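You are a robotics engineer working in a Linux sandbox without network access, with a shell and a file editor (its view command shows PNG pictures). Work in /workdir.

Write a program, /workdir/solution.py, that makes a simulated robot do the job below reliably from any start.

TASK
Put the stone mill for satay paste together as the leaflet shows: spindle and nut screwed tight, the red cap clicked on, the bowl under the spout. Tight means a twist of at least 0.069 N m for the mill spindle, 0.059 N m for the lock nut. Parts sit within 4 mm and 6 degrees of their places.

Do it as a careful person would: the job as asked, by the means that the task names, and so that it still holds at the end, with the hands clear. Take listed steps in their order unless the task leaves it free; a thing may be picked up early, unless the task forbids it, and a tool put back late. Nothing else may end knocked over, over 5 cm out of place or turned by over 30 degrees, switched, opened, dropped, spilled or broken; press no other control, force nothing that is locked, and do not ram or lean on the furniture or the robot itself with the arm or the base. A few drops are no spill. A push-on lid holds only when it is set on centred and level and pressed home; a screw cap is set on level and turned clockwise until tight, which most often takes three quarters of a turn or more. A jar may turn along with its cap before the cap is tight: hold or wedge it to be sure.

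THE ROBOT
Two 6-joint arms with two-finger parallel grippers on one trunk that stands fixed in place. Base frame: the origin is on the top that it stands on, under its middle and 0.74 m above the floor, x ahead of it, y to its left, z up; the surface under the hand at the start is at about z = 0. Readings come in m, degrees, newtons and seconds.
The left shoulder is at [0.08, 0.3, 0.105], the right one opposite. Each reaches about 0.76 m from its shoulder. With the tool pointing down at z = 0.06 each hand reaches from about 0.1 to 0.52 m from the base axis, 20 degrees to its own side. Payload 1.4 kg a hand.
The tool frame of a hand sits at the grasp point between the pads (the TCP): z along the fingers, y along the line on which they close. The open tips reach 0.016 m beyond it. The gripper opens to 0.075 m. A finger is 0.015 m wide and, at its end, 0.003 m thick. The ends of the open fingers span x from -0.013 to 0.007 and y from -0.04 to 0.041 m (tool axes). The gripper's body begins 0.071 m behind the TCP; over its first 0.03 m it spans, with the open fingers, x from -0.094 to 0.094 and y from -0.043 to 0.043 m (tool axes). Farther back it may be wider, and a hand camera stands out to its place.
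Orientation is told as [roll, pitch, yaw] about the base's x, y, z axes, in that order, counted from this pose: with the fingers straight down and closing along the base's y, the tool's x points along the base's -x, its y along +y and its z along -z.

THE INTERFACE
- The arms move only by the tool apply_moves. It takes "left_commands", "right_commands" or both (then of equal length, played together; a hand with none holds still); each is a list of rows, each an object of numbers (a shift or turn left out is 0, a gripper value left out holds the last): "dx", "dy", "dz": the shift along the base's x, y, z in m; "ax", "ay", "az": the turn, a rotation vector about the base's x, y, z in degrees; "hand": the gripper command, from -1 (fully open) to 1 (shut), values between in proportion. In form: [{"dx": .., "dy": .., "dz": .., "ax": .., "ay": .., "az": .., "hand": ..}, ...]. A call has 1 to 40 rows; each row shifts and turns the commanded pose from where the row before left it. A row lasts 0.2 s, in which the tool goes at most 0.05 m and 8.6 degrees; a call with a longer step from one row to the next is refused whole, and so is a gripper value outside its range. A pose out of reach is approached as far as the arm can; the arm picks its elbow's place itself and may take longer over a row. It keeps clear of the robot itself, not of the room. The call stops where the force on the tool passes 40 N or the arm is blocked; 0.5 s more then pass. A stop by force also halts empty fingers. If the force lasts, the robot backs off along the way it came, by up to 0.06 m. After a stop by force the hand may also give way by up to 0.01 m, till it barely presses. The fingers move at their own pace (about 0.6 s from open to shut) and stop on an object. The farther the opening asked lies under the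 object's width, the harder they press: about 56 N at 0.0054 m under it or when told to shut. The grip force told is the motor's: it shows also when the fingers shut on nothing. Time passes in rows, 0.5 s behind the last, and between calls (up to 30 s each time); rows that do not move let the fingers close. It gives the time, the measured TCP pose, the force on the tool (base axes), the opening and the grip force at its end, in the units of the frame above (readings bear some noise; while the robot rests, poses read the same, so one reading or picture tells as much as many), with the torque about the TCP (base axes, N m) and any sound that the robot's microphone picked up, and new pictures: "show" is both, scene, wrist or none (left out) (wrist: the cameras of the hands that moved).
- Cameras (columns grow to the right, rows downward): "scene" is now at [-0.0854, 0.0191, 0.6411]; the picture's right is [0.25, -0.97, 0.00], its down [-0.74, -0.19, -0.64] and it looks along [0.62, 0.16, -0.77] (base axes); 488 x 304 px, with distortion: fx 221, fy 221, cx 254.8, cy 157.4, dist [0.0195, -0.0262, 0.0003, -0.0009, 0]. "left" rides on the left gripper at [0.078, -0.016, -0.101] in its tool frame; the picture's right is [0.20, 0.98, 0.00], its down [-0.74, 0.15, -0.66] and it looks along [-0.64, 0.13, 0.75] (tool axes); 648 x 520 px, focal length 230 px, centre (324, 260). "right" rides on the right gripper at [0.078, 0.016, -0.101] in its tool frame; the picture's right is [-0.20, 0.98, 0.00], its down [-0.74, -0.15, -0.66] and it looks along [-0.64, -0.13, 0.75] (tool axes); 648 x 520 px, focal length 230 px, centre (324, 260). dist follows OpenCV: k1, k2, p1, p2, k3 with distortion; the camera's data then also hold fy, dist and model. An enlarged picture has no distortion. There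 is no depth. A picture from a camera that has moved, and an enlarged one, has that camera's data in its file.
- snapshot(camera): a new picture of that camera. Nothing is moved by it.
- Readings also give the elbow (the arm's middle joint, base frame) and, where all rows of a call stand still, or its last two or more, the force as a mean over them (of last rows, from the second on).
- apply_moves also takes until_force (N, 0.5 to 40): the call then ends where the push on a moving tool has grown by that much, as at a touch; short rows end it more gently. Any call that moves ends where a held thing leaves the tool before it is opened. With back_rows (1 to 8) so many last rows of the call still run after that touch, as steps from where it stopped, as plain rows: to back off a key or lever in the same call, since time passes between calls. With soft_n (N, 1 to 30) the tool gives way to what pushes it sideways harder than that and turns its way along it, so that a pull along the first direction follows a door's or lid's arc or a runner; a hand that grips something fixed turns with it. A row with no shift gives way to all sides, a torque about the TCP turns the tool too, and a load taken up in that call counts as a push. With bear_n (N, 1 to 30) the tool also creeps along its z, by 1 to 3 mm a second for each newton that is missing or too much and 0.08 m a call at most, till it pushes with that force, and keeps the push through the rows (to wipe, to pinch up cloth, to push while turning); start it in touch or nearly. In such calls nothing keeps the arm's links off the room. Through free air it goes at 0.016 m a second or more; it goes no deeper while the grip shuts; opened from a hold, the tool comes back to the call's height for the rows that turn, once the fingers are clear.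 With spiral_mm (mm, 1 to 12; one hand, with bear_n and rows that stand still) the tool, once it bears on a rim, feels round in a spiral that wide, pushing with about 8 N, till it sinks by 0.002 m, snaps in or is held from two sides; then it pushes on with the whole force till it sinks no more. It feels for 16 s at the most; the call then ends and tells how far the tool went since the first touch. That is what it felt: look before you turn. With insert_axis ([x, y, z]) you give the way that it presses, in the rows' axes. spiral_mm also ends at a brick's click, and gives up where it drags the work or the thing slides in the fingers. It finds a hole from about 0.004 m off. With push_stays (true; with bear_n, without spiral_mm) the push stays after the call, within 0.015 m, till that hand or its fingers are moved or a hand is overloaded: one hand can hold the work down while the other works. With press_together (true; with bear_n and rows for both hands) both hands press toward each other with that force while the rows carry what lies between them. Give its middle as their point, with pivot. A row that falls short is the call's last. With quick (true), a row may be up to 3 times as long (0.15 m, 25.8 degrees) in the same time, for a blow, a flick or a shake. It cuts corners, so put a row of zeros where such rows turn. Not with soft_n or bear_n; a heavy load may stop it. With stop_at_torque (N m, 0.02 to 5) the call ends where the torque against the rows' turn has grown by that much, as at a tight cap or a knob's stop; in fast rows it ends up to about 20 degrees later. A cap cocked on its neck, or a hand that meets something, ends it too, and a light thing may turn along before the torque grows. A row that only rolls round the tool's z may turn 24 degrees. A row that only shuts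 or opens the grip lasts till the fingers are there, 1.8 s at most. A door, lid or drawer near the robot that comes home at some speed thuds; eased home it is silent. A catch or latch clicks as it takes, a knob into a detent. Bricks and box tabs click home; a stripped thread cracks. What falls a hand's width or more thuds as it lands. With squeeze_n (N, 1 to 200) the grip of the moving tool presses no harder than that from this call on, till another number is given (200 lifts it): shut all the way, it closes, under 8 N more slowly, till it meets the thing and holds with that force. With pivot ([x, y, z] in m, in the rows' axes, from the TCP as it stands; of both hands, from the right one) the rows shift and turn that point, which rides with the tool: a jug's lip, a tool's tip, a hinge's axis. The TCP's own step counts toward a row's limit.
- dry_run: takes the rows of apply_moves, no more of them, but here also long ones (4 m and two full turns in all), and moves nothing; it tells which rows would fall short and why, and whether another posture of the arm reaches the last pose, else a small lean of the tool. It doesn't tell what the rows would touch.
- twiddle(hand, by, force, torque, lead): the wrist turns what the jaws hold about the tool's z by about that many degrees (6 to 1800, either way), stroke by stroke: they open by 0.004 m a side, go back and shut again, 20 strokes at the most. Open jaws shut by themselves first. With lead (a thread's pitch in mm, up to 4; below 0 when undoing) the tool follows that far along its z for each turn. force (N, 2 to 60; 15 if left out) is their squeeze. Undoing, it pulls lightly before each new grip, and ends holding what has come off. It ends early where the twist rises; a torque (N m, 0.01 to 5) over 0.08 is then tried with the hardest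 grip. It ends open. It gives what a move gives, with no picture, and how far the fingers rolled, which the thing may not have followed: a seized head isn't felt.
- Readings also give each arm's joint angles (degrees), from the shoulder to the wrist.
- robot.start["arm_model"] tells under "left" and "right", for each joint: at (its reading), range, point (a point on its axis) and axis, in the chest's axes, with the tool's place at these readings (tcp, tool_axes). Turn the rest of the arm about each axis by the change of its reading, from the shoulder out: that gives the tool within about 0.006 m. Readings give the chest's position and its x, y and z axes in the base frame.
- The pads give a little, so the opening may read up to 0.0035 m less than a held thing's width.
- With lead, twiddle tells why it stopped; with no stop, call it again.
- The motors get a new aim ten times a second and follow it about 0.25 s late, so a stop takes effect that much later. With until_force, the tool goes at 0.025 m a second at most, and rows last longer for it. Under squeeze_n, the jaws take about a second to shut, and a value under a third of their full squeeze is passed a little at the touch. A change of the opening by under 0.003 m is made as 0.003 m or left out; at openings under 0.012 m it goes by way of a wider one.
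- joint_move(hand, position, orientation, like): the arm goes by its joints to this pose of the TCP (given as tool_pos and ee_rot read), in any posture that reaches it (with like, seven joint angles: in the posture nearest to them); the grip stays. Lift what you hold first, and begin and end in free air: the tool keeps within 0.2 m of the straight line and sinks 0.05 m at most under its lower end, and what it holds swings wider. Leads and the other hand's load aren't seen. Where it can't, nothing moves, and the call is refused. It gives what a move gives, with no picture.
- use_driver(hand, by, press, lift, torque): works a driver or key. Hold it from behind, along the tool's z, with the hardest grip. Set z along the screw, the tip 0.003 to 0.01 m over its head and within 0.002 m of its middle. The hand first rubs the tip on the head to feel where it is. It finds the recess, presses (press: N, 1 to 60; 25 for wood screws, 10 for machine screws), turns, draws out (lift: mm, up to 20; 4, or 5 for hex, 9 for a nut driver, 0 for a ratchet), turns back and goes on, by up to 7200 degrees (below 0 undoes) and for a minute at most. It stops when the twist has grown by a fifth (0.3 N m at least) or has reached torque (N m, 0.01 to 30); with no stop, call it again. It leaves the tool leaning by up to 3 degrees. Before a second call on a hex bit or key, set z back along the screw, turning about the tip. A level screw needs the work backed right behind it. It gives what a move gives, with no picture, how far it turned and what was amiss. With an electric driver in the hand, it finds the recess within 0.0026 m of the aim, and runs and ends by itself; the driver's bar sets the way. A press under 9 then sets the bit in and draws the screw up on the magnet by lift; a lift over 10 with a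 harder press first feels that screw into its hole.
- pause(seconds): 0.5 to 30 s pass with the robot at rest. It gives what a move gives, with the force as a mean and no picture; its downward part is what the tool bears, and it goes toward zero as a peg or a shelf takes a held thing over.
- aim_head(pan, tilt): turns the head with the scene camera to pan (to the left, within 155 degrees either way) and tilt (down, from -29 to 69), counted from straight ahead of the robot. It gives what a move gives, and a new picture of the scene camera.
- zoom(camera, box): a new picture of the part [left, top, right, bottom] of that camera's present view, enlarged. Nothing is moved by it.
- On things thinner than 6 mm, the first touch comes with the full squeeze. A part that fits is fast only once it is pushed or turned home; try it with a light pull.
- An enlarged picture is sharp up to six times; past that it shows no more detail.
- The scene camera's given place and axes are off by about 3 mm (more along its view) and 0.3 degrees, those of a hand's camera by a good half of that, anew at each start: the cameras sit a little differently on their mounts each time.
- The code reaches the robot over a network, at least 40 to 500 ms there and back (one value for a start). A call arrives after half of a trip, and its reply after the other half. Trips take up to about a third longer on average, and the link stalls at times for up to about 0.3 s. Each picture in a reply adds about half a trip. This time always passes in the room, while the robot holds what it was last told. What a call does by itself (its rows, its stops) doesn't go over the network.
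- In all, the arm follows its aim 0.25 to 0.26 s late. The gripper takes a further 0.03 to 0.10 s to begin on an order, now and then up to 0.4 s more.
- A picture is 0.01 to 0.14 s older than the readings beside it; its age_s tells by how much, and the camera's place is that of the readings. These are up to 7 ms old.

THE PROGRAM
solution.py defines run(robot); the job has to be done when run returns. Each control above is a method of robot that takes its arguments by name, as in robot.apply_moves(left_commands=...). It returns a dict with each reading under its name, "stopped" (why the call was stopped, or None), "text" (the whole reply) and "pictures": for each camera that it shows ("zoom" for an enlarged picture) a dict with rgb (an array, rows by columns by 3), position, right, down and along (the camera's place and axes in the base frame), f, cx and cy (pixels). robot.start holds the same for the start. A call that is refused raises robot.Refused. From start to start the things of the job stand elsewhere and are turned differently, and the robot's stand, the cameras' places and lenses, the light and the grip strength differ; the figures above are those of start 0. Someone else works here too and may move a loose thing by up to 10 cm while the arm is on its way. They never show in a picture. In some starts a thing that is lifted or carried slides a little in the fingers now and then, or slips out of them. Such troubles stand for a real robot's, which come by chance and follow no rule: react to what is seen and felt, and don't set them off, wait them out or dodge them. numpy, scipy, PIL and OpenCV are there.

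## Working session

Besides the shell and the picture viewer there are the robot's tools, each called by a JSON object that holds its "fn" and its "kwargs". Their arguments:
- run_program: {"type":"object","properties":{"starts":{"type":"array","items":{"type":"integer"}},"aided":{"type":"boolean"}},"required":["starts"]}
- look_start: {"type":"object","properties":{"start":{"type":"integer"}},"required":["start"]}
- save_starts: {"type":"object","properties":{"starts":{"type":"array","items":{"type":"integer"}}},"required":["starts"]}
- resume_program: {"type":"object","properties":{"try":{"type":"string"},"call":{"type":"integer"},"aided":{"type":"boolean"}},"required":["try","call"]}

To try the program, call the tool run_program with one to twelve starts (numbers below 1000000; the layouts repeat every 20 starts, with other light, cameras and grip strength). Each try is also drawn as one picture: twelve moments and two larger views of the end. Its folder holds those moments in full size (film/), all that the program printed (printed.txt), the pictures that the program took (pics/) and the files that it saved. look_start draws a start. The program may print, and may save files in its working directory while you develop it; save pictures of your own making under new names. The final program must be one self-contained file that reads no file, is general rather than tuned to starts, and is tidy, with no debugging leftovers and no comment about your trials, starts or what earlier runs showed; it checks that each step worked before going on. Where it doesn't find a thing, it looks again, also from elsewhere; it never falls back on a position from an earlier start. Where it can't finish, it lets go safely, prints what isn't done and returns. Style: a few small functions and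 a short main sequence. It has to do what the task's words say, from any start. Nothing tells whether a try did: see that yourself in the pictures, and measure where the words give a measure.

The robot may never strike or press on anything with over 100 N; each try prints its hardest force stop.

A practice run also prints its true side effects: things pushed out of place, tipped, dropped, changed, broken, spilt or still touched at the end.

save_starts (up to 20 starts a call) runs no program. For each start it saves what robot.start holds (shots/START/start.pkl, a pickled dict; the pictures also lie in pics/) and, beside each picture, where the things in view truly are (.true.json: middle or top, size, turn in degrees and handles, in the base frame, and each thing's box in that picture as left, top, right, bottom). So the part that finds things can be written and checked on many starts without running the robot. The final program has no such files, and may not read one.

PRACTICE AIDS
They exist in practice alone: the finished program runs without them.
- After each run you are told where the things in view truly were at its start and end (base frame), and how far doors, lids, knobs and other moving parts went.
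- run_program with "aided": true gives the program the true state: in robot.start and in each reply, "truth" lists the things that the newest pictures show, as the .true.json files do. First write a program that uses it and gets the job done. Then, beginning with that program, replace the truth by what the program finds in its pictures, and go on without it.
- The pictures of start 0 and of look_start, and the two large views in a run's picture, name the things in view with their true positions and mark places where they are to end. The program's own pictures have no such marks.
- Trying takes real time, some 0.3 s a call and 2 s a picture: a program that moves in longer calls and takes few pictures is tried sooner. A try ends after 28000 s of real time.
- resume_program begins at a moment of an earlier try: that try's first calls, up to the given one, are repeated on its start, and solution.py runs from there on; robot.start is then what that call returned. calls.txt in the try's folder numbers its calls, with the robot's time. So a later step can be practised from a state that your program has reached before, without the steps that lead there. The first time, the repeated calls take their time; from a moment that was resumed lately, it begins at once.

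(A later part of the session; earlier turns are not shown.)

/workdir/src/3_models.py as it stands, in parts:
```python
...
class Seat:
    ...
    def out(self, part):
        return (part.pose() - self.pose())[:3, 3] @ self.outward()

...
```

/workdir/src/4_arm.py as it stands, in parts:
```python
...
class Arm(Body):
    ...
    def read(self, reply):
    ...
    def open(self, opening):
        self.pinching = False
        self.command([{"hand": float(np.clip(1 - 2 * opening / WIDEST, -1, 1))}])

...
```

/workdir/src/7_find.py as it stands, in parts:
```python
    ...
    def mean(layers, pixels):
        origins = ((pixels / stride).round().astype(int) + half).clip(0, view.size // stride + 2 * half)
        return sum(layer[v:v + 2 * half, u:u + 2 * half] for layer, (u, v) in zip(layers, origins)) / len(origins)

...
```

```bash
cd /workdir && cat dev/hooks.py dev/t7.py dev/ed.py sm.sh lg.sh from.sh; cat dev/t4.py; ls dev data | head -100; nproc; free -m
```

```text
# ================= dev hooks
import pickle, time, os, traceback
np.set_printoptions(precision=2, suppress=True, linewidth=200)
class Logged:
    def __init__(self, robot):
        self._r, self.start, self.n, self.truth, self.clock, self.log = robot, robot.start, 0, {}, 0, open('log.txt', 'w')
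        self.obs = open('obs.pkl', 'wb'); self.tape = open('tape.pkl', 'wb'); pickle.dump(robot.start, self.tape)
        self.Refused = robot.Refused; self.keep(robot.start)
    def keep(self, r):
        for t in r.get('truth', []): self.truth[t['name']] = t
    def __getattr__(self, name):
        if name.startswith('_'): raise AttributeError(name)
        def call(**kw):
            r = getattr(self._r, name)(**kw); self.n += 1; self.keep(r); self.clock = r.get('clock', self.clock); self.last = r
            pickle.dump((name, kw, r), self.tape); self.tape.flush()
            if name == 'apply_moves':
                h = 'left' if 'left_commands' in kw else 'right'; rows = kw[h + '_commands']
                extra = [l for l in r['text'].split('\n') if not l.startswith(('clock', 'left_', 'right_', 'chest', 'head pan', 'left joints', 'right joints', 'truth', 'true'))]
                say('  mv', h[0], len(rows), np.array([sum(x.get(k, 0) for x in rows) for k in ('dx', 'dy', 'dz')]) * 1e3, {k: v for k, v in kw.items() if 'commands' not in k} or '',
                    'p', np.array(r[h + '_tool_pos']) * 1e3, 'F', r[h + '_contact_force'], 'Mz', r[h + '_moment'][2], 'o %.1f' % (r[h + '_opening'] * 1e3), r[h + '_gripper_force'], ' | '.join(extra)[:400])
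            return r
        return call
DEV = {}
def say(*a):
    R = DEV['robot']; print('%d %.0fs' % (R.n, R.clock), *a, file=R.log, flush=True)
def tell(*a):
    say(*a); print(*a)
_measure = Belief.measure
def measure_logged(self, view, body, screens=(), least=0.45):
    before = inv(view.camera.pose()) @ body.pose(); s = _measure(self, view, body, screens, least); T = body.pose()
    g = gap(before, inv(view.camera.pose()) @ T) / UNITS
    say('see', view.camera.name, 'f%.0f' % view.f, body.name, '%.2f' % s, g, 'MISS' if s < least else '')
    if not hasattr(view, 'im'): view.im = (255 * (view.rgb / 255) ** .7).astype('u1'); view.n = DEV['robot'].n
    for u in view.pixels(T, body.shape.points[view.outline(body.shape, T, screens)]):
        cv2.circle(view.im, tuple(int(x) for x in np.round(u * 16)), 13, (0, 255, 0) if s >= least else (255, 0, 255), -1, cv2.LINE_AA, 4)
    C = inv(view.camera.pose())
    if body.name not in ('mill', 'board', 'fingers'): pickle.dump((view.n, body.name, s, C @ T, [put(C, x).astype('f4') for x in screens], view.camera.pose()), DEV['robot'].obs); DEV['robot'].obs.flush()
    cv2.imwrite('ov_%04d.jpg' % view.n, (view.im if view.camera.name == 'scene' else view.im[::-1, ::-1])[..., ::-1])
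    return s
Belief.measure = measure_logged
def save(shop, tag, *extra):
    R = shop.robot; shop.robot = None; lenses = shop.lenses
    names = {k: v for k, v in globals().items() if isinstance(v, type)}
    def enc(o):
        return o
    import copyreg, io
    class P(pickle.Pickler):
        def persistent_id(self, o):
            if isinstance(o, type) and names.get(o.__name__) is o and o.__name__ in ('Shop', 'Arm', 'Body', 'Part', 'Belief', 'Shape', 'View', 'Seat'): return o.__name__
    P(open('state_%s.pkl' % tag, 'wb')).dump((R.n + DEV.get('n0', 0), shop, extra)); shop.robot = R
    say('SAVED', tag, 'call', R.n + DEV.get('n0', 0))
def load(robot, path):
    class U(pickle.Unpickler):
        def persistent_load(self, name): return globals()[name]
    n, shop, extra = U(open(path, 'rb')).load(); shop.robot = robot; DEV['n0'] = n
    for p, q in zip(shop.parts, kit(shop.mill)):
        for k, v in vars(q).items():
            if k == 'seat':
                for st in v.stages: st.host = {t.name: t for t in [shop.mill, *shop.parts]}[st.host.name]
            if k not in STATE: setattr(p, k, v)
        pass
    for a in shop.arms: a.heard = ''
    return (shop, *extra)
STATE = ('parent', 'local', 'fast', 'placed')
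NAMES = {'spindle': 'mill spindle', 'brass ring': 'brass bearing ring', 'upper stone': 'upper millstone', 'red cap': 'grip cap', 'bowl': 'small blue bowl'}
final_run = globals().get('run')
def run(robot):
    DEV['robot'] = robot = Logged(robot)
    try: trial(robot)
    except Exception: tell(traceback.format_exc()[-700:])
def truth(shop, part):
    t = shop.robot.truth.get(NAMES.get(part.name, part.name)); c = put(part.pose(), (.045 * (part.name == 'crank arm'), 0, part.height / 2))
    if t: say('TRUTH', part.name, t['centre'], t['yaw'], t['tilt'], 'belief', c * 1e3, 'out %.1f spin %.1f' % (part.seat.out(part) / MM, part.seat.spin(part) / DEG))
_install = install
def install(shop, part):
    if not part.fitted() and not hasattr(part, 'saved'): part.saved = 1; save(shop, 'p%d' % shop.parts.index(part))
    _install(shop, part)
def trial(robot): final_run(robot); tell('END', robot.clock, robot.n)
def ed(f,*pairs):
    f='/workdir/'+f; s=open(f).read()
    for a,b in zip(pairs[::2],pairs[1::2]):
        assert s.count(a)==1,(f,a,s.count(a))
        s=s.replace(a,b)
    open(f,'w').write(s)
def fn(f,name,new):
    """replace a top-level function"""
    import re
    f='/workdir/'+f; s=open(f).read(); m=re.search(r'^def %s\(.*?(?=^\S|\Z)'%name,s,re.S|re.M); 
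    a=m.start(); b=re.search(r'^(def |class |# -|[A-Z_]+ = )|\Z',s[a+4:],re.M).start()+a+4
    open(f,'w').write(s[:a]+(new.strip('\n')+'\n\n\n' if new else '')+s[b:])
#!/bin/sh
# sm.sh RUN [FROM TO]: events
awk -v a=${2:-0} -v b=${3:-99999} '$1>=a && $1<=b' /workdir/runs/$1/log.txt | grep "PLAN\|STUCK\|SWING\|TIGHTEN\|heard\|^[0-9]* [0-9]*s [a-z ]*: \|LOOK\|MATCH [lr]\|left the tool\|blocked\|DONE" | sed 's/\([0-9]\.[0-9][0-9]\)[0-9]*/\1/g; s/  */ /g; s/ [0-9]*s / /; s/ mv .*\(heard\|stopped\)/ \1/; s/\[[^]]*\] seat//; s/; the comm.*//' | cut -c1-100 | tr '\n' ';'; echo
#!/bin/sh
# lg.sh RUN FROM TO : short log between call numbers
awk -v a=$2 -v b=$3 '$1>=a && $1<=b' /workdir/runs/$1/log.txt | grep -v "see .* \(board\|mill\) 0.[5-9]" | sed 's/\([0-9]\.[0-9][0-9]\)[0-9]*/\1/g; s/  */ /g; s/Mz [-0-9.]* //' | cut -c1-${4:-150}
#!/bin/sh
# from.sh RUN PART : build a trial that goes on from a saved part
sed "s/RUN/$1/; s/FROM/$2/g" dev/t4.py > /tmp/t.py && ./build.sh /tmp/t.py && grep "SAVED p$2 " runs/$1/log.txt
_install = install
def install(shop, part):
    if not part.fitted() and not hasattr(part, 'saved'): part.saved = 1; save(shop, 'p%d' % shop.parts.index(part))
    _install(shop, part)
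def trial(robot):
    shop, = load(robot, '/workdir/runs/RUN/state_pFROM.pkl')
    for step in [(install, p) for p in shop.parts[FROM:]] + [(recheck, p) for p in (shop.peg, *shop.parts[-2:])]:
        if not persist(shop, *step, tries=5): return tell('GAVE UP', step[1].name)
    tell('DONE', robot.clock, robot.n)
data:
state_021_start21_0041_spot.pkl
state_021_start21_0042_adopt.pkl
state_021_start21_0057_spot.pkl
state_021_start21_0059_spot.pkl
state_021_start21_0060_adopt.pkl
state_021_start21_0275_spot.pkl
state_021_start21_0276_adopt.pkl
state_021_start21_0333_spot.pkl
state_021_start21_0334_adopt.pkl
state_021_start21_0418_spot.pkl
state_021_start21_0419_adopt.pkl
state_021_start21_0484_spot.pkl
state_021_start21_0485_adopt.pkl
state_021_start21_0565_spot.pkl
state_021_start21_0566_adopt.pkl
state_021_start21_0628_spot.pkl
state_021_start21_0629_adopt.pkl
state_021_start21_0821_spot.pkl
state_021_start21_0822_adopt.pkl
state_021_start21_0931_spot.pkl
state_021_start21_0932_adopt.pkl
state_021_start21_1046_spot.pkl
state_021_start21_1047_adopt.pkl
state_021_start21_1097_spot.pkl
state_021_start21_1098_adopt.pkl
state_021_start23_0041_spot.pkl
state_021_start23_0042_adopt.pkl
state_021_start23_0276_spot.pkl
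state_021_start23_0277_adopt.pkl
state_021_start23_0531_spot.pkl
state_021_start23_0532_adopt.pkl
state_021_start23_0604_spot.pkl
state_021_start23_0606_spot.pkl
state_021_start23_0607_adopt.pkl
state_021_start23_0670_spot.pkl
state_021_start23_0671_adopt.pkl
state_021_start23_0686_spot.pkl
state_021_start23_0688_spot.pkl
state_021_start23_0689_adopt.pkl
state_021_start23_0690_spot.pkl
state_021_start23_0783_spot.pkl
state_021_start23_0784_adopt.pkl
state_021_start23_0799_spot.pkl
state_021_start23_0801_spot.pkl
state_021_start23_0802_adopt.pkl
state_021_start23_0860_spot.pkl
state_021_start23_0861_adopt.pkl
state_021_start23_1057_spot.pkl
state_021_start23_1058_adopt.pkl
state_021_start23_1117_spot.pkl
state_021_start23_1118_adopt.pkl
state_021_start23_1202_spot.pkl
state_021_start23_1203_adopt.pkl
state_021_start23_1261_spot.pkl
state_021_start23_1262_adopt.pkl
state_021_start26_0311_spot.pkl
state_021_start26_0312_adopt.pkl
state_021_start26_0424_spot.pkl
state_021_start26_0425_adopt.pkl
state_021_start26_0497_spot.pkl
state_021_start26_0499_spot.pkl
state_021_start26_0500_adopt.pkl
state_021_start26_0501_spot.pkl
state_021_start26_0503_spot.pkl
state_021_start26_0506_spot.pkl
state_021_start26_0509_spot.pkl
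state_021_start26_0510_adopt.pkl
state_021_start26_0513_spot.pkl
state_021_start26_0514_adopt.pkl
state_021_start26_0517_spot.pkl
state_021_start26_0520_spot.pkl
state_021_start26_0523_spot.pkl
state_021_start26_0524_adopt.pkl
state_021_start26_0527_spot.pkl
state_021_start26_0530_spot.pkl
state_021_start29_0041_spot.pkl
state_021_start29_0042_adopt.pkl
state_021_start29_0355_spot.pkl
state_021_start29_0356_adopt.pkl
state_021_start29_0559_spot.pkl
state_021_start29_0560_adopt.pkl
state_021_start29_0912_spot.pkl
state_021_start29_0913_adopt.pkl
state_021_start29_0963_spot.pkl
state_021_start29_0964_adopt.pkl
state_021_start35_0041_spot.pkl
state_021_start35_0042_adopt.pkl
state_021_start35_0057_spot.pkl
state_021_start35_0059_spot.pkl
state_021_start35_0060_adopt.pkl
state_021_start35_0394_spot.pkl
state_021_start35_0395_adopt.pkl
state_021_start35_0607_spot.pkl
state_021_start35_0608_adopt.pkl
state_021_start35_0623_spot.pkl
state_021_start35_0625_spot.pkl
state_021_start35_0626_adopt.pkl
state_021_start35_0670_spot.pkl
state_021_start35_0672_spot.pkl
2
               total        used        free      shared  buff/cache   available
Mem:            3984         379        3113          13         748        3605
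Swap:              0           0           0
```

```bash
cd /workdir && ls runs runs/021* | head -60; cat dev/k1.py; cat dev/h4.py; cat dev/replay.py; cat dev/pics.py
```

```text
runs:
002_start0
003_start0
004_start0
005_start0
006_start15
006_start17
006_start4
006_start8
007_start0
007_start1
007_start2
007_start3
007_start4
007_start5
007_start6
007_start7
007_start8
007_start9
008_start10
008_start11
008_start12
008_start13
008_start14
008_start15
008_start16
008_start17
008_start18
008_start19
008_start5
008_start7
009_start12
010_start12
011_start12
012_start12
013_start12
014_start12
015_start12
016_start12
017_start12
018_start1
018_start10
018_start11
018_start12
018_start14
018_start16
018_start3
018_start5
018_start7
018_start9
019_start16
020_start1
020_start10
020_start11
020_start12
020_start14
020_start19
020_start3
020_start5
020_start7
from off import *
def dump(f):
    shop,v,p,arg,t=load(Still(None),f); v=View(dict(rgb=v.rgb,f=v.f,cx=v.centre[0]+.5,cy=v.centre[1]+.5),v.camera); return shop,clean(shop,v),p,arg,t
def crop(v,p,T,text,n=200,scr=()):
    op=v.open; v.open=op*0+1; px=v.pixels(T,p.shape.points); c=(px.min(0)+px.max(0))/2; r=np.ptp(px,axis=0).max()*.6+14; k=n/2/r*(-1 if v.camera.name!='scene' else 1)
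    im=cv2.warpAffine((255*(v.rgb/255)**.8).astype('u1'),np.array([[k,0,n/2-c[0]*k],[0,k,n/2-c[1]*k]]),(n,n),flags=cv2.INTER_CUBIC)
    for u in (v.pixels(T,p.shape.points[v.outline(p.shape,T,scr)])-c)*k+n/2: cv2.circle(im,tuple(int(x*16) for x in u),8,(0,255,0),-1,cv2.LINE_AA,4)
    for i,l in enumerate(text.split('|')): cv2.putText(im,l,(3,14+16*i),0,.5,(255,255,0),1,cv2.LINE_AA)
    v.open=op; return im
def right(p,T,t):
    if T is None: return False
    tilt=np.arccos(T[2,2])/DEG
    if p.name in('crank grip','brass ring','white washer'): tilt=min(tilt,180-tilt)
    return np.linalg.norm(put(T,middle(p.shape))-t['centre'])<.022 and abs(tilt-t['tilt'])<15
if __name__=='__main__':
    ims=[]
    for f in sorted(sum((glob.glob('/workdir/data/*%s*.pkl'%a) for a in sys.argv[1:]),[])):
        shop,v,p,arg,t=dump(f); tag=f[f.index('start')+5:-4].replace('_adopt','z').replace('_spot','w')
        m=likeliest(shop,v,p,twins(p,arg)) if 'adopt' in f else spot(shop,v,p,arg); ok=right(p,m.pose,t)
        print('%s %s%s %.2f %.0f;'%(tag,p.name.split()[-1],'' if ok else ' FALSE',m.score,m.weight),end=' ',flush=True)
        if m.pose is not None and (not ok or m.score<.65): ims.append(crop(v,p,m.pose,'%s|%.2f %.0f'%(tag,m.score,m.weight),scr=shop.screens(v,p)))
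    tile(ims,8,"/tmp/b.png" if "spot" in sys.argv[1] else "/tmp/a.png")
from off import *
LOG={}
def say(*a):
    if a[0]=='FOUND': LOG[a[1]]=a[2]
    if a[0]=='MILL': LOG['mill']=LOG.get('mill','')+' '+a[1]
import d2; d2.say=say
class Replay:
    def __init__(self,s):
        self.start=pickle.load(open(f'/workdir/shots/{s}/start.pkl','rb')); self.pics,self.t=survey_data(s)
        log=pickle.load(open(glob.glob(f'/workdir/runs/00[78]_start{s}/log.pkl')[-1],'rb')); self.whole=[r for t,r in log if t=='scene'][0]
    def aim_head(self,**k): return self.whole
def setup(s,parts=False):
    R=Replay(s); shop=Shop(R); m=mosaic(R.whole['pictures']['scene'],R.pics)
    for a in shop.arms: a.q=a.solve(a.rest); a.nudge(np.zeros(6))
    shop.panorama=lambda: View(m,shop.head); shop.picture=lambda *a: View(m,shop.head)
    keep=d2.discover
    if not parts: d2.discover=lambda *a: None
    v=d2.survey(shop); d2.discover=keep
    return shop,R.t,v
def report(s,shop,t,t0):
    out=['mill'+LOG.pop('mill'),'e%.0f'%(np.linalg.norm(shop.mill.pose()[:3,3]-t['stone mill base']['centre']-np.array([0,.045,.045]))/MM)]
    for p in shop.parts:
        x=t.get(NAMES.get(p.name,p.name)); n=p.name.split()[-1]
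        if p not in shop.known(): out.append(n+':LOST'); continue
        e=np.linalg.norm(put(p.pose(),middle(p.shape))-x['centre'])/MM if x else -1; tilt=np.arccos(p.pose()[2,2])/DEG
        if p.name in('crank grip','brass ring','white washer'): tilt=min(tilt,180-tilt)
        dy=(np.arctan2(*p.pose()[1::-1,0])/DEG-x['yaw']+180)%360-180 if p.keyed and x else 0
        if e>8 or e<0 or abs(tilt-x['tilt'])>9 or abs(dy)>5 or float(LOG[p.name][:4])<.55: out.append('%s:%s e%.0f t%.0f/%s y%.0f'%(n,LOG[p.name],e,tilt,x and x['tilt'],dy))
    print(s,'%.0fs'%(time.time()-t0),*out,flush=True)
if __name__=='__main__':
  for s in map(int,sys.argv[1:]):
    t0=time.time(); shop,t,v=setup(s,True)
    report(s,shop,t,t0)
# replay.py RUN ... : dump the state at each spot / adopt call with a hand's camera
import sys,os,pickle,glob,copy
class Stop(BaseException): pass
def one(run,tag,limit):
    G={'__name__':'sol'}; os.chdir('/tmp'); exec(compile(open(f'/workdir/runs/{run}/solution.py').read(),'sol','exec'),G)
    f=open(f'/workdir/runs/{run}/tape.pkl','rb'); start=pickle.load(f)
    class R:
        Refused=KeyError; n=0; truth={}; clock=0; log=open('/dev/null','w'); obs=open('/dev/null','wb')
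        def nxt(s):
            r=pickle.load(f)[2]; s.n+=1
            for t in r.get('truth',[]): s.truth[t['name']]=t
            return r
        def __getattr__(s,k): return lambda **kw: s.nxt()
    r=R(); r.start=start; G['DEV']['robot']=r; G['Belief'].measure=G['_measure']
    shop,=G['load'](r,f'/workdir/runs/{run}/state_{tag}.pkl'); n0=G['DEV']['n0']; G['DEV']['n0']=0
    while r.n<n0: r.nxt()
    part=shop.parts[int(tag[1:])]; count=[0]
    def wrap(name):
        old=G[name]
        def new(shop,view,p,arg):
            if p is part and (name=='spot' or view.camera is not shop.head):
                v=copy.copy(view); v.logs=v.slopes=None; v.open=None; lenses=shop.lenses; shop.lenses=None
                os.chdir('/workdir/data'); G['save'](shop,f'{run}_{r.n:04d}_{name}',v,p,arg,r.truth.get(G['NAMES'].get(p.name,p.name))); os.chdir('/tmp'); shop.lenses=lenses
                count[0]+=1
                if count[0]>=limit: raise Stop
            return old(shop,view,p,arg)
        G[name]=new
    wrap('spot'); wrap('adopt')
    if limit<20:
        def stop(*a): raise Stop
        G['carry']=stop
    try: G['persist'](shop,G['_install'],part)
    except (Stop,EOFError): pass
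    print(run,tag,count[0],flush=True)
for a in sys.argv[1:]:
    run,*tags=a.split(',')
    for t in tags or sorted(os.path.basename(f)[6:-4] for f in glob.glob(f'/workdir/runs/{run}/state_p*.pkl')): one(run,t.split(':')[0],int((t+':7').split(':')[1]))
from off import *
# pics.py cols RUN:n ... raw pictures (or overlays if there is one)
ims=[];T={}
for a in sys.argv[2:]:
    r,n=a.split(':'); r=r.replace('_','_start'); n=int(n); f=f'/workdir/runs/{r}/ov_{n:04d}.jpg'
    if os.path.exists(f): im=cv2.imread(f)[...,::-1].copy()
    else:
        if r not in T: T[r]=tape(r)[1]
        k,p=list(T[r][n-1][2]['pictures'].items())[0]; im=(255*(p['rgb']/255)**.7).astype('u1')
        if p['down'][2]>0: im=im[::-1,::-1].copy()
    im=cv2.resize(im,(520,int(520*im.shape[0]/im.shape[1])),interpolation=cv2.INTER_AREA)
    cv2.putText(im,a,(3,18),0,.6,(255,255,0),2); ims.append(im)
tile(ims,int(sys.argv[1]))
```

View /workdir/start0/pics/000_scene.png

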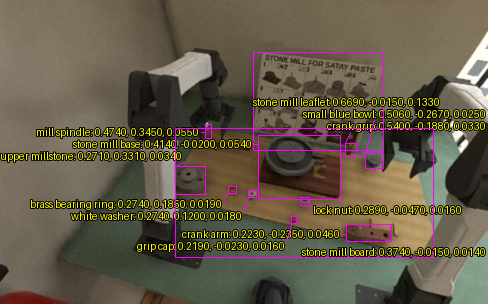

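```bash
cd /workdir && ./sm.sh 021_start26 | cut -c1-2500; grep -n "upper stone" runs/021_start26/log.txt | cut -c1-170 | head -50; cat dev/off.py; ls data | wc -l; ls data | grep -v "start2[139]\|start35" | tr '\n' ' '
```

```text
41 LOOK spindle left 9 9 0.66 16;42 MATCH left spindle 0.75 25;44 PLAN spindle left cost 0.0 lean 38 ;95 TIGHTEN left 19 lean 55;250 LOOK brass ring left 11 11 0.79 15;251 MATCH left brass ring 0.86 28;253 PLAN brass ring right cost 2.1 lean 45 ;311 LOOK upper stone left 10 10 0.64 52;312 MATCH left upper stone 0.73 68;314 PLAN upper stone left cost 0.8 lean 45 ;367 SWING upper stone left 4.36 0.0;397 SWING upper stone right -3.21 0.0;424 LOOK crank arm right 10 10 0.72 51;425 MATCH right crank arm 0.72 55;427 PLAN crank arm right cost 2.2 lean 45 ;475 SWING crank arm left -29.85 0.0;479 crank arm: it does not lie as it did;499 LOOK crank arm right 12 14 0.64 22;500 MATCH right crank arm 0.46 11;503 LOOK crank arm right 92 314 0.20 -27;506 LOOK crank arm left 90 222 0.00 -inf;509 LOOK crank arm right 33 132 0.41 2;510 MATCH right crank arm 0.29 -2;513 LOOK crank arm left 23 99 0.53 22;514 MATCH left crank arm 0.00 -inf;517 LOOK crank arm right 11 76 -0.07 -61;520 LOOK crank arm left 252 1916 0.00 -inf;523 LOOK crank arm right 260 1664 0.42 1;524 MATCH right crank arm 0.24 -8;527 LOOK crank arm left 219 1404 0.22 -17;530 LOOK crank arm right 155 1185 -0.16 -41;533 LOOK crank arm left 158 1030 0.18 -20;536 LOOK crank arm right 121 872 0.18 -20;539 LOOK crank arm left 137 751 0.00 -inf;542 LOOK crank arm left 67 614 0.13 -14;545 LOOK crank arm right 93 547 0.12 -43;548 LOOK crank arm right 76 454 0.71 53;549 MATCH right crank arm 0.68 48;551 SWING crank arm left -30.92 0.0;583 LOOK drive peg left 9 9 0.88 27;584 MATCH left drive peg 0.90 30;586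 PLAN drive peg left cost 1.0 lean 52 ;651 STUCK drive peg 11.65;684 STUCK drive peg 11.68;722 STUCK drive peg 11.61;750 STUCK drive peg 11.70;783 STUCK drive peg 11.91;819 STUCK drive peg 11.84;851 STUCK drive peg 11.98;887 STUCK drive peg 11.72;895 drive peg: it does not go in;946 LOOK drive peg left 8 8 0.59 10;947 MATCH left drive peg 0.88 25;949 PLAN drive peg left cost 2.1 lean 75 ;1013 STUCK drive peg 12.48;1044 STUCK drive peg 11.95;1070 STUCK drive peg 15.73;1099 STUCK drive peg 29.00;1137 STUCK drive peg 35.20;1153 drive peg: the arm met something;1156 stopped in row 30 (left hand): the held thing left the tool;1156 drive peg: the arm was stopped on its way;1178 LOOK drive peg left 9 9 0.64 13;1179 MATCH left drive peg 0.82 25;1181 PLAN drive peg left cost 2.2 lean 90 ;1217 STUCK drive peg 13.04;1244 STUCK drive peg 13.03;1303 STUCK drive peg 12.09;1334 STUCK drive peg 12.45;1362 STUCK drive peg 12.13;1395 STU
36:19 14s MATCH scene upper stone 0.78 81
37:19 14s see scene f959 upper stone 0.78 [ 0.06  0.23  0.25  0.02 -0.02  0.02] 
38:19 14s FOUND upper stone 0.78 81 [323.92 320.81  34.11] tilt 0 None
441:311 604s LOOK upper stone left 10 10 0.64 52
442:312 604s MATCH left upper stone 0.73 68
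443:312 604s see left f700 upper stone 0.74 [-0.  0.  0. -0.  0.  0.] 
444:312 604s FOUND upper stone 0.73 68 [324.74 322.15  34.63] tilt 0 None
446:314 617s see scene f1208 upper stone 0.68 [ 0.83 -0.57 -1.02  0.   -0.11 -0.05] 
447:314 617s TRUTH upper stone [0.329, 0.323, 0.034] 137.0 0 belief [325.09 321.34  33.72] out -89.6 spin 64.0
448:314 617s PLAN upper stone left cost 0.8 lean 45 [  0.06 120.42  43.92  59.33  10.62 -11.09] seat
453:318 624s see left f557 upper stone 0.63 [ 0.55  0.31  0.31 -0.14  0.18 -0.09] 
455:320 626s see left f640 upper stone 0.65 [-0.77 -0.34 -0.35 -0.04  0.04 -0.01] 
457:322 628s see left f697 upper stone 0.64 [ 0.14  0.14 -0.19 -0.04 -0.01 -0.06] 
468:333 644s see left f669 upper stone 0.69 [ 1.23  1.19 -0.24  1.42 -1.51 -0.69] 
472:333 644s see scene f1200 upper stone 0.47 [ 0.08 -0.16 -0.28  0.09 -0.03  0.07] 
477:338 648s see left f700 upper stone 0.68 [ 0.04  0.06  0.    0.02 -0.01 -0.06] 
481:338 648s see scene f1200 upper stone 0.42 [ 0.22  0.37  0.14 -0.11  0.05  0.01] 
488:343 652s see left f700 upper stone 0.70 [-0.05 -0.03 -0.01  0.03 -0.    0.04] 
492:343 652s see scene f1199 upper stone 0.44 [ 0.28  0.14 -0.07 -0.    0.02  0.02] 
497:345 655s TRUTH upper stone [0.413, -0.025, 0.209] 74.0 0 belief [410.17 -26.   208.53] out 84.7 spin 0.1
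524:360 671s see left f449 upper stone 0.54 [-0.7  -0.61 -0.1  -0.74  0.86 -0.02] 
528:360 671s see scene f1200 upper stone 0.40 [ 0.08 -0.1  -0.03  0.04 -0.03  0.03] 
529:360 671s TRUTH upper stone [0.414, -0.025, 0.124] 74.0 0 belief [410.6  -26.55 123.73] out -0.1 spin -0.0
536:365 676s see left f587 upper stone 0.69 [ 0.05  0.23 -0.2   0.21 -0.25  4.35] 
539:367 682s see scene f1200 upper stone 0.64 [ 0.12  0.03 -0.02 -0.04  0.04  0.01] 
540:367 682s TRUTH upper stone [0.414, -0.025, 0.124] 74.0 0 belief [410.12 -26.3  123.69] out -0.2 spin 4.4
541:367 682s SWING upper stone left 4.369369355941041 0.0
546:371 689s see left f592 upper stone 0.56 [-0.09 -0.18  0.3  -0.04  0.08 -0.02] 
554:379 699s see left f637 upper stone 0.56 [-0.26  0.25  0.26 -0.08  0.2   0.03] 
561:386 707s see left f676 upper stone 0.53 [-0.14  0.23  0.09 -0.09  0.08 -0.03] 
572:395 717s see left f594 upper stone 0.58 [ 0.32  0.03  0.08 -0.01  0.06 -3.17] 
575:397 723s see scene f1200 upper stone 0.68 [ 0.15 -0.02 -0.04  0.    0.01 -0.03] 
576:397 723s TRUTH upper stone [0.414, -0.026, 0.124] 70.0 0 belief [410.01 -26.69 123.84] out -0.0 spin -3.2
577:397 723s SWING upper stone right -3.2197445640788547 0.0
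582:401 730s see right f403 upper stone 0.81 [-1.68 -0.67 -0.87 -0.77 -0.15  0.01] 
584:403 732s see right f542 upper stone 0.85 [ 0.37 -0.33 -0.14  0.12  0.07 -0.08] 
586:405 734s see right f606 upper stone 0.80 [ 0.86  0.32 -0.09  0.03 -0.01  0.02] 
603:420 752s see right f440 upper stone 0.80 [ 0.07 -0.07 -0.75  0.06 -0.29 -1.34] 
606:422 757s see scene f1200 upper stone 0.69 [ 0.06 -0.09 -0.    0.    0.    0.65] 
607:422 757s TRUTH upper stone [0.414, -0.025, 0.124] 73.0 0 belief [410.02 -26.73 123.67] out -0.2 spin -0.6
699:473 834s see right f700 upper stone 0.56 [ 0.11  0.12  0.1  -0.01  0.02 -2.72] 
703:475 842s see scene f1199 upper stone 0.63 [-0.09 -0.12 -0.03  0.01 -0.01  0.01] 
706:475 842s TRUTH upper stone [0.414, -0.025, 0.124] 73.0 0 belief [409.96 -26.65 123.71] out -0.2 spin -3.3
719:483 858s see scene f1003 upper stone 0.68 [-0.04 -0.07 -0.    0.   -0.    2.62] 
872:579 1303s see left f363 upper stone 0.00 [-0.  0. -0.  0.  0. -0.] MISS
873:579 1303s see left f363 upper stone 0.00 [-0.  0. -0.  0.  0. -0.] MISS
877:581 1309s see scene f1200 upper stone 0.73 [-0.08  0.04  0.01 -0.    0.    0.03] 
879:581 1309s TRUTH upper stone [0.414, -0.025, 0.124] 73.0 0 belief [409.76 -26.64 123.73] out -0.2 spin -0.6
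962:626 1364s see left f694 upper stone 0.65 [-0.6   0.02  0.09 -0.04 -0.06 -0.42] 
963:626 1364s see scene f1199 upper stone 0.66 [ 0.13 -0.01 -0.02 -0.    0.    0.53] 
from d2 import *
exec(open('/workdir/dev/hooks.py').read().split('def run(')[0].replace('Belief.measure = measure_logged',''))
import time
def say(*a): pass
class Still:
    def __init__(s,start): s.start=start
def truth_shop(s):
    """a shop with the parts of layout s at their true places (tilts ignored)"""
    start=pickle.load(open(f'/workdir/shots/{s}/start.pkl','rb')); shop=Shop(Still(start)); t=survey_data(s)[1]; Z=about(2,-90*DEG)
    shop.belief.fix(shop.mill,None,pose(np.array(t['stone mill base']['centre'])+[0,.045,.045],Z),np.ones(6))
    shop.belief.fix(shop.board,None,pose((*t['stone mill board']['centre'][:2],0),Z),np.ones(6))
    for p in shop.parts:
        x=t.get(NAMES.get(p.name,p.name))
        if x: shop.belief.fix(p,None,pose((*x['centre'][:2],x['centre'][2]-p.height/2),about(2,x['yaw']*DEG))@pose((-.045*(p.name=='crank arm'),0,0)),np.ones(6))
    return shop,t
def seated(shop,p): shop.belief.fix(p,p.seat.host,p.seat.pose(),np.ones(6))
def tape(run):
    f=open(f'/workdir/runs/{run}/tape.pkl','rb'); s=pickle.load(f); L=[]
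    while 1:
        try: L.append(pickle.load(f))
        except EOFError: return s,L
def observations(run):
    s,L=tape(run); f=open(f'/workdir/runs/{run}/obs.pkl','rb'); O=[]
    while 1:
        try: n,name,sc,T,scr,C=pickle.load(f)
        except EOFError: return O
        p=list(L[n-1][2]['pictures'].values())[0]; O.append(dict(n=n,name=name,score=sc,T=C@T,screens=[put(C,x) for x in scr],pic=p,C=C,cam=L[n-1][1].get('camera')))
def OV(o): return View(o['pic'],fixed(o['C']))
def state(run,tag):
    return load(Still(None),f'/workdir/runs/{run}/state_{tag}.pkl')[0]
130
state_021_start26_0311_spot.pkl state_021_start26_0312_adopt.pkl state_021_start26_0424_spot.pkl state_021_start26_0425_adopt.pkl state_021_start26_0497_spot.pkl state_021_start26_0499_spot.pkl state_021_start26_0500_adopt.pkl state_021_start26_0501_spot.pkl state_021_start26_0503_spot.pkl state_021_start26_0506_spot.pkl state_021_start26_0509_spot.pkl state_021_start26_0510_adopt.pkl state_021_start26_0513_spot.pkl state_021_start26_0514_adopt.pkl state_021_start26_0517_spot.pkl state_021_start26_0520_spot.pkl state_021_start26_0523_spot.pkl state_021_start26_0524_adopt.pkl state_021_start26_0527_spot.pkl state_021_start26_0530_spot.pkl state_021_start37_0041_spot.pkl state_021_start37_0042_adopt.pkl state_021_start37_0057_spot.pkl state_021_start37_0059_spot.pkl state_021_start37_0060_adopt.pkl state_021_start38_0041_spot.pkl state_021_start38_0042_adopt.pkl state_021_start38_0057_spot.pkl state_021_start38_0059_spot.pkl state_021_start38_0060_adopt.pkl state_021_start38_0384_spot.pkl state_021_start38_0385_adopt.pkl state_021_start38_0577_spot.pkl state_021_start38_0578_adopt.pkl state_021_start38_0903_spot.pkl state_021_start38_0904_adopt.pkl state_021_start38_0960_spot.pkl state_021_start38_0961_adopt.pkl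 
```

```bash
cd /workdir && export OMP_NUM_THREADS=1 OPENBLAS_NUM_THREADS=1 && python3 dev/pics.py 3 021_26:312 021_26:318 021_26:365 021_26:367 021_26:422 021_26:333; cat dev/d2.py | head -40
```

```text
import glob,pickle,sys
from PIL import Image
for _f in sorted(glob.glob('/workdir/src/[1-9]_*.py')): exec(compile(open(_f).read(),_f,'exec'))
np.set_printoptions(precision=2,suppress=True,linewidth=200)
def fixed(T):
    b=Body(); b.local=T; return b
def V(p): return View(p,fixed(camera_pose(p)))
def D(*s): return np.diag((np.array(s)*UNITS)**2)
def overlay(view,items,k=1,screens=(),text=None,gamma=.7,dot=1):
    im=cv2.resize((255*(view.rgb/255)**gamma).astype('u1'),None,fx=k,fy=k,interpolation=cv2.INTER_CUBIC)
    for n,(shape,T) in enumerate(items):
        for u in view.pixels(T,shape.points[view.outline(shape,T,screens)]):
            cv2.circle(im,tuple(int(x) for x in np.round(((u+.5)*k-.5)*16)),int(dot*12),[(0,255,0),(0,255,255),(255,0,255),(255,255,0)][n%4],-1,cv2.LINE_AA,4)
    if view.camera.pose()[2,1]>0: im=im[::-1,::-1].copy()
    if text: cv2.putText(im,text,(4,16),0,.55,(255,255,0),1,cv2.LINE_AA)
    return im
def tile(ims,cols,out='/tmp/a.png',w=None):
    if w: ims=[cv2.resize(i,(w,int(w*i.shape[0]/i.shape[1])),interpolation=cv2.INTER_AREA) for i in ims]
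    H=max(i.shape[0] for i in ims);W=max(i.shape[1] for i in ims)
    M=np.zeros((H*((len(ims)+cols-1)//cols),W*cols,3),'u1')
    for n,i in enumerate(ims): M[n//cols*H:n//cols*H+i.shape[0],n%cols*W:n%cols*W+i.shape[1]]=i
    Image.fromarray(M).save(out)
def survey_data(s):
    f=glob.glob(f'/workdir/runs/00[78]_start{s}/log.pkl')[-1]; log=pickle.load(open(f,'rb')); truth={}
    for t,r in log[:18]:
        for x in r.get('truth',[]): truth[x['name']]=x
    return [r['pictures']['zoom'] for t,r in log if t=='survey'],truth
def defaults(make):
    import inspect
    return {k:p.default for k,p in inspect.signature(make).parameters.items() if p.default is not inspect._empty}
def bundle(make,par,free,cases,rounds=8,reach=8,pw=.3):
    """cases: [items=[(view,screens)],T,doubt]; shared named dimensions"""
    par=dict(par); p0=dict(par)
    for c in cases:
        if len(c)<4: c.append(c[1])
    for it in range(rounds):
        rr=max(2.5,reach*(1-it/(rounds-1))**1.5); sh=make(**par); Ds=[]
        for k in free:
            for e in (1e-4,-1e-4):
                s2=make(**{**par,k:par[k]+e})
```

View /tmp/a.png

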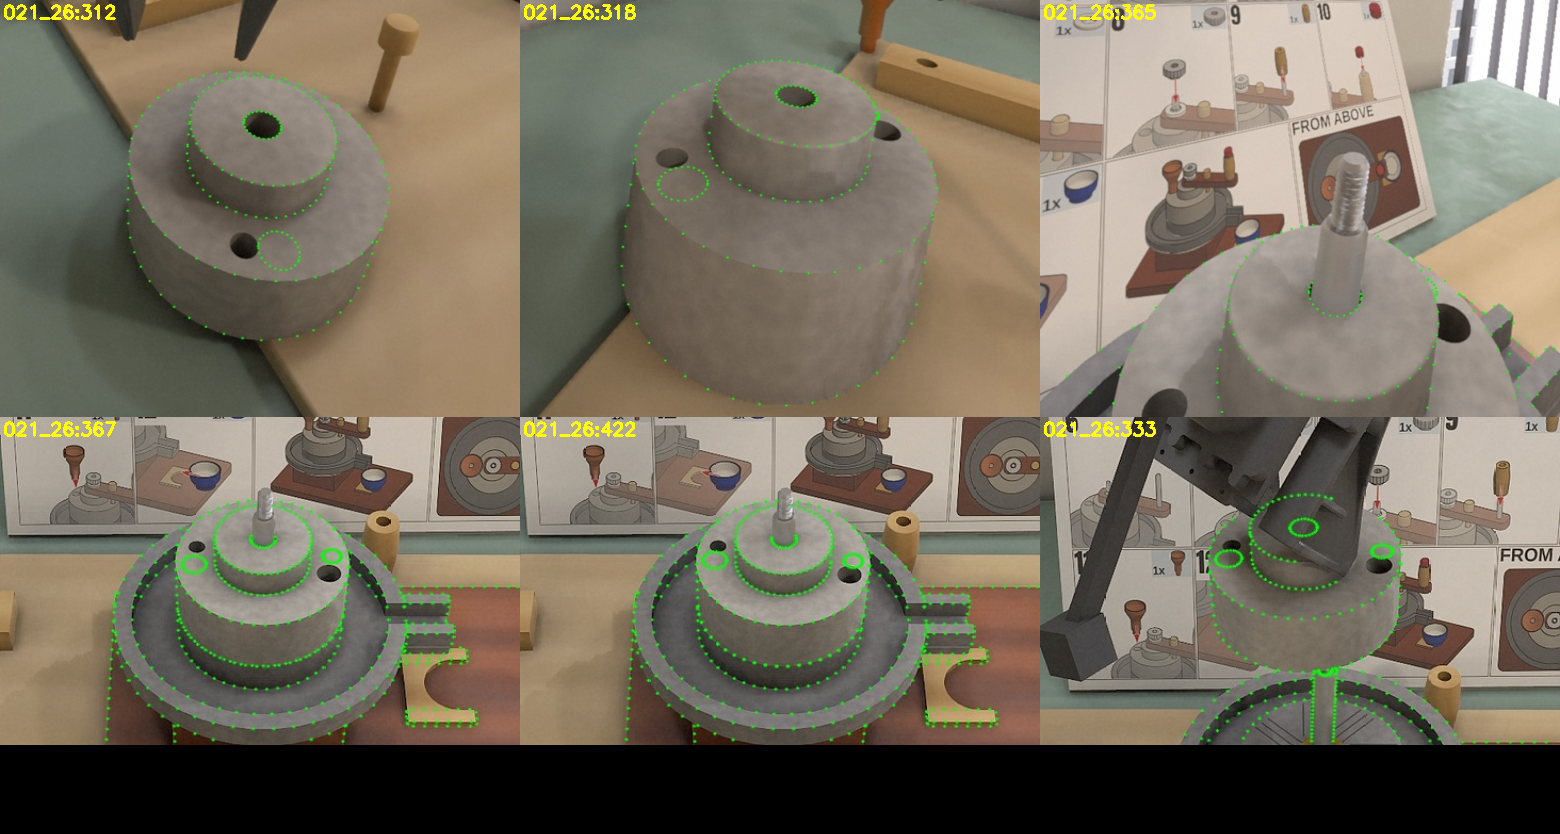

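```bash
cd /workdir && cat > dev/m1.py <<'EOF'
import re,sys,glob,collections
C=collections.defaultdict(list)
for d in sorted(sum((glob.glob('/workdir/runs/%s*'%a) for a in sys.argv[1:]),[])):
    cur=None; views=collections.OrderedDict(); held=False
    L=open(d+'/log.txt').read().split('\n'); out=[]
    for l in L:
        m=re.match(r'(\d+) \d+s PLAN (.*?) (left|right) cost',l)
        if m: cur=m[2]; held=False
        if "squeeze_n" in l: held=True
        m=re.match(r'(\d+) \d+s see (\w+) f(\d+) (.*?) (-?\d\.\d\d) ',l)
        if m and held and m[4] in(cur,'mill'):
            views.setdefault((int(m[1]),cur),{})[(m[2]=='scene',m[4]=='mill')]=float(m[5])
    for (n,p),v in views.items():
        if (False,False) in v and (True,True) in v:
            C[p].append((v[False,False],v.get((True,False),0),v[True,True]))
            if max(v[False,False],v.get((True,False),0))<.38: out.append('%d:%s'%(n,p.split()[-1]))
    print(d[-11:],*out)
import numpy as np
for p,v in C.items():
    v=np.array(v); print('%-13s n%4d near miss %.2f far miss %.2f both %.2f millfar miss %.2f'%(p,len(v),(v[:,0]<.38).mean(),(v[:,1]<.38).mean(),(v[:,:2].max(1)<.38).mean(),(v[:,2]<.38).mean()), np.median(v,0))
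EOF
python3 dev/m1.py 020 021; ./sm.sh 021_start33 | cut -c1-1800; ./sm.sh 021_start37 | cut -c1-2500
```

```text
/020_start1
020_start10
020_start11
020_start12 499:peg
020_start14
020_start19
/020_start3
/020_start5
/020_start7
/020_start9
021_start20
021_start21 1171:bowl
021_start23 335:ring 342:ring 351:ring 356:ring 522:ring
021_start24
021_start25
021_start26 1013:peg 1021:peg
021_start28
021_start29
021_start33
021_start35
021_start37
021_start38
spindle       n  92 near miss 0.00 far miss 0.25 both 0.00 millfar miss 0.00 [0.67  0.415 0.78 ]
brass ring    n  87 near miss 0.06 far miss 0.93 both 0.06 millfar miss 0.08 [0.86 0.2  0.68]
upper stone   n  76 near miss 0.00 far miss 0.20 both 0.00 millfar miss 0.05 [0.71 0.53 0.77]
crank arm     n  68 near miss 0.00 far miss 0.10 both 0.00 millfar miss 0.09 [0.775 0.74  0.77 ]
drive peg     n 421 near miss 0.04 far miss 0.57 both 0.01 millfar miss 0.00 [0.79 0.   0.69]
white washer  n  56 near miss 0.00 far miss 1.00 both 0.00 millfar miss 0.00 [0.765 0.    0.75 ]
lock nut      n  56 near miss 0.00 far miss 0.57 both 0.00 millfar miss 0.00 [0.79  0.335 0.73 ]
crank grip    n  72 near miss 0.00 far miss 0.15 both 0.00 millfar miss 0.72 [0.865 0.485 0.   ]
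red cap       n  59 near miss 0.00 far miss 0.10 both 0.00 millfar miss 0.24 [0.72 0.57 0.81]
feed hopper   n  54 near miss 0.00 far miss 0.00 both 0.00 millfar miss 0.00 [0.62  0.685 0.73 ]
bowl          n  60 near miss 0.02 far miss 0.10 both 0.02 millfar miss 0.00 [0.69 0.56 0.75]
41 LOOK spindle left 9 9 0.58 14;42 MATCH left spindle 0.64 19;44 PLAN spindle left cost 0.0 lean 23 ;91 STUCK spindle 27.75;126 STUCK spindle 30.29;158 STUCK spindle 26.49;200 TIGHTEN right 19 lean 70;339 LOOK brass ring left 10 10 0.86 15;340 MATCH left brass ring 0.93 24;342 PLAN brass ring right cost 2.1 lean 45 ;405 LOOK upper stone left 9 9 0.62 42;406 MATCH left upper stone 0.73 67;408 PLAN upper stone left cost 1.4 lean 52 ;471 LOOK crank arm left 8 8 0.69 57;472 MATCH left crank arm 0.65 49;474 PLAN crank arm right cost 2.1 lean 52 ;526 crank arm: it is not where it was left;544 LOOK crank arm left 88 312 -0.25 -86;547 LOOK crank arm right 98 224 0.42 13;548 MATCH right crank arm 0.00 -inf;551 LOOK crank arm left 36 126 0.59 26;552 MATCH left crank arm 0.00 -inf;555 LOOK crank arm right 24 90 0.46 7;556 MATCH right crank arm 0.20 -15;559 LOOK crank arm right 9 66 0.53 19;560 MATCH right crank arm 0.00 -inf;563 LOOK crank arm left 233 1927 0.23 -18;566 LOOK crank arm right 230 1694 0.53 20;567 MATCH right crank arm 0.40 5;570 LOOK crank arm right 198 1464 0.28 -7;573 LOOK crank arm left 167 1266 -0.05 -75;576 LOOK crank arm right 146 1099 0.64 20;577 MATCH right crank arm 0.38 -2;580 LOOK crank arm right 126 953 0.55 22;581 MATCH right crank arm 0.00 -inf;584 LOOK crank arm left 94 827 0.04 -12;587 LOOK crank arm left 118 733 0.00 -inf;590 LOOK crank arm right 88 615 0.41 12;591 MATCH right crank arm 0.40 9;594 LOOK crank arm left 97 527 0.00 -inf;597 LOOK crank arm right 54 430 -0.24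 -31;600 LOOK crank arm left 48 376 -0.10 -57;601 crank arm: it is nowhere to be seen;619 LOOK crank arm right 9 9 0.40 8;620 MATCH right crank arm 0.33 -4;623 LOOK crank arm right 101 316 0.58 25;624 MATCH right crank arm 0.47 11;627 LOOK crank arm left 116 215 0.00 -inf;630 LOOK c
41 LOOK spindle left 9 9 0.51 9;42 MATCH left spindle 0.40 3;59 LOOK spindle left 9 9 0.41 4;60 MATCH left spindle 0.55 12;62 PLAN spindle left cost 0.0 lean 30 ;117 TIGHTEN left 19 lean 65;249 LOOK brass ring right 9 9 0.98 16;250 MATCH right brass ring 0.91 28;252 PLAN brass ring right cost 2.1 lean 45 ;314 LOOK upper stone left 12 12 0.73 66;315 MATCH left upper stone 0.77 76;317 PLAN upper stone left cost 1.1 lean 45 ;371 LOOK crank arm right 10 10 0.80 51;372 MATCH right crank arm 0.72 43;374 PLAN crank arm right cost 1.2 lean 60 ;425 LOOK drive peg left 10 10 0.78 17;426 MATCH left drive peg 0.80 24;428 PLAN drive peg left cost 1.1 lean 53 ;434 drive peg: it does not lie as it did;454 LOOK drive peg left 10 10 0.73 17;455 MATCH left drive peg 0.80 24;457 PLAN drive peg left cost 1.1 lean 53 ;463 drive peg: it does not lie as it did;483 LOOK drive peg left 9 9 0.72 14;484 MATCH left drive peg 0.76 19;486 PLAN drive peg left cost 1.1 lean 52 ;492 drive peg: it does not lie as it did;512 LOOK drive peg left 9 9 0.70 15;513 MATCH left drive peg 0.76 22;515 PLAN drive peg left cost 1.1 lean 60 ;522 drive peg: it does not lie as it did;542 LOOK drive peg left 9 9 0.75 15;543 MATCH left drive peg 0.80 20;545 PLAN drive peg left cost 1.1 lean 52 ;551 drive peg: it does not lie as it did;571 LOOK drive peg left 10 10 0.67 14;572 MATCH left drive peg 0.74 19;574 PLAN drive peg left cost 1.1 lean 52 ;580 drive peg: it does not lie as it did;600 LOOK drive peg left 10 10 0.63 11;601 MATCH left drive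 peg 0.71 16;603 PLAN drive peg left cost 1.1 lean 52 ;609 drive peg: it does not lie as it did;629 LOOK drive peg left 10 10 0.72 16;630 MATCH left drive peg 0.76 20;632 PLAN drive peg left cost 1.1 lean 52 ;639 drive peg: it does not lie as it did;
```

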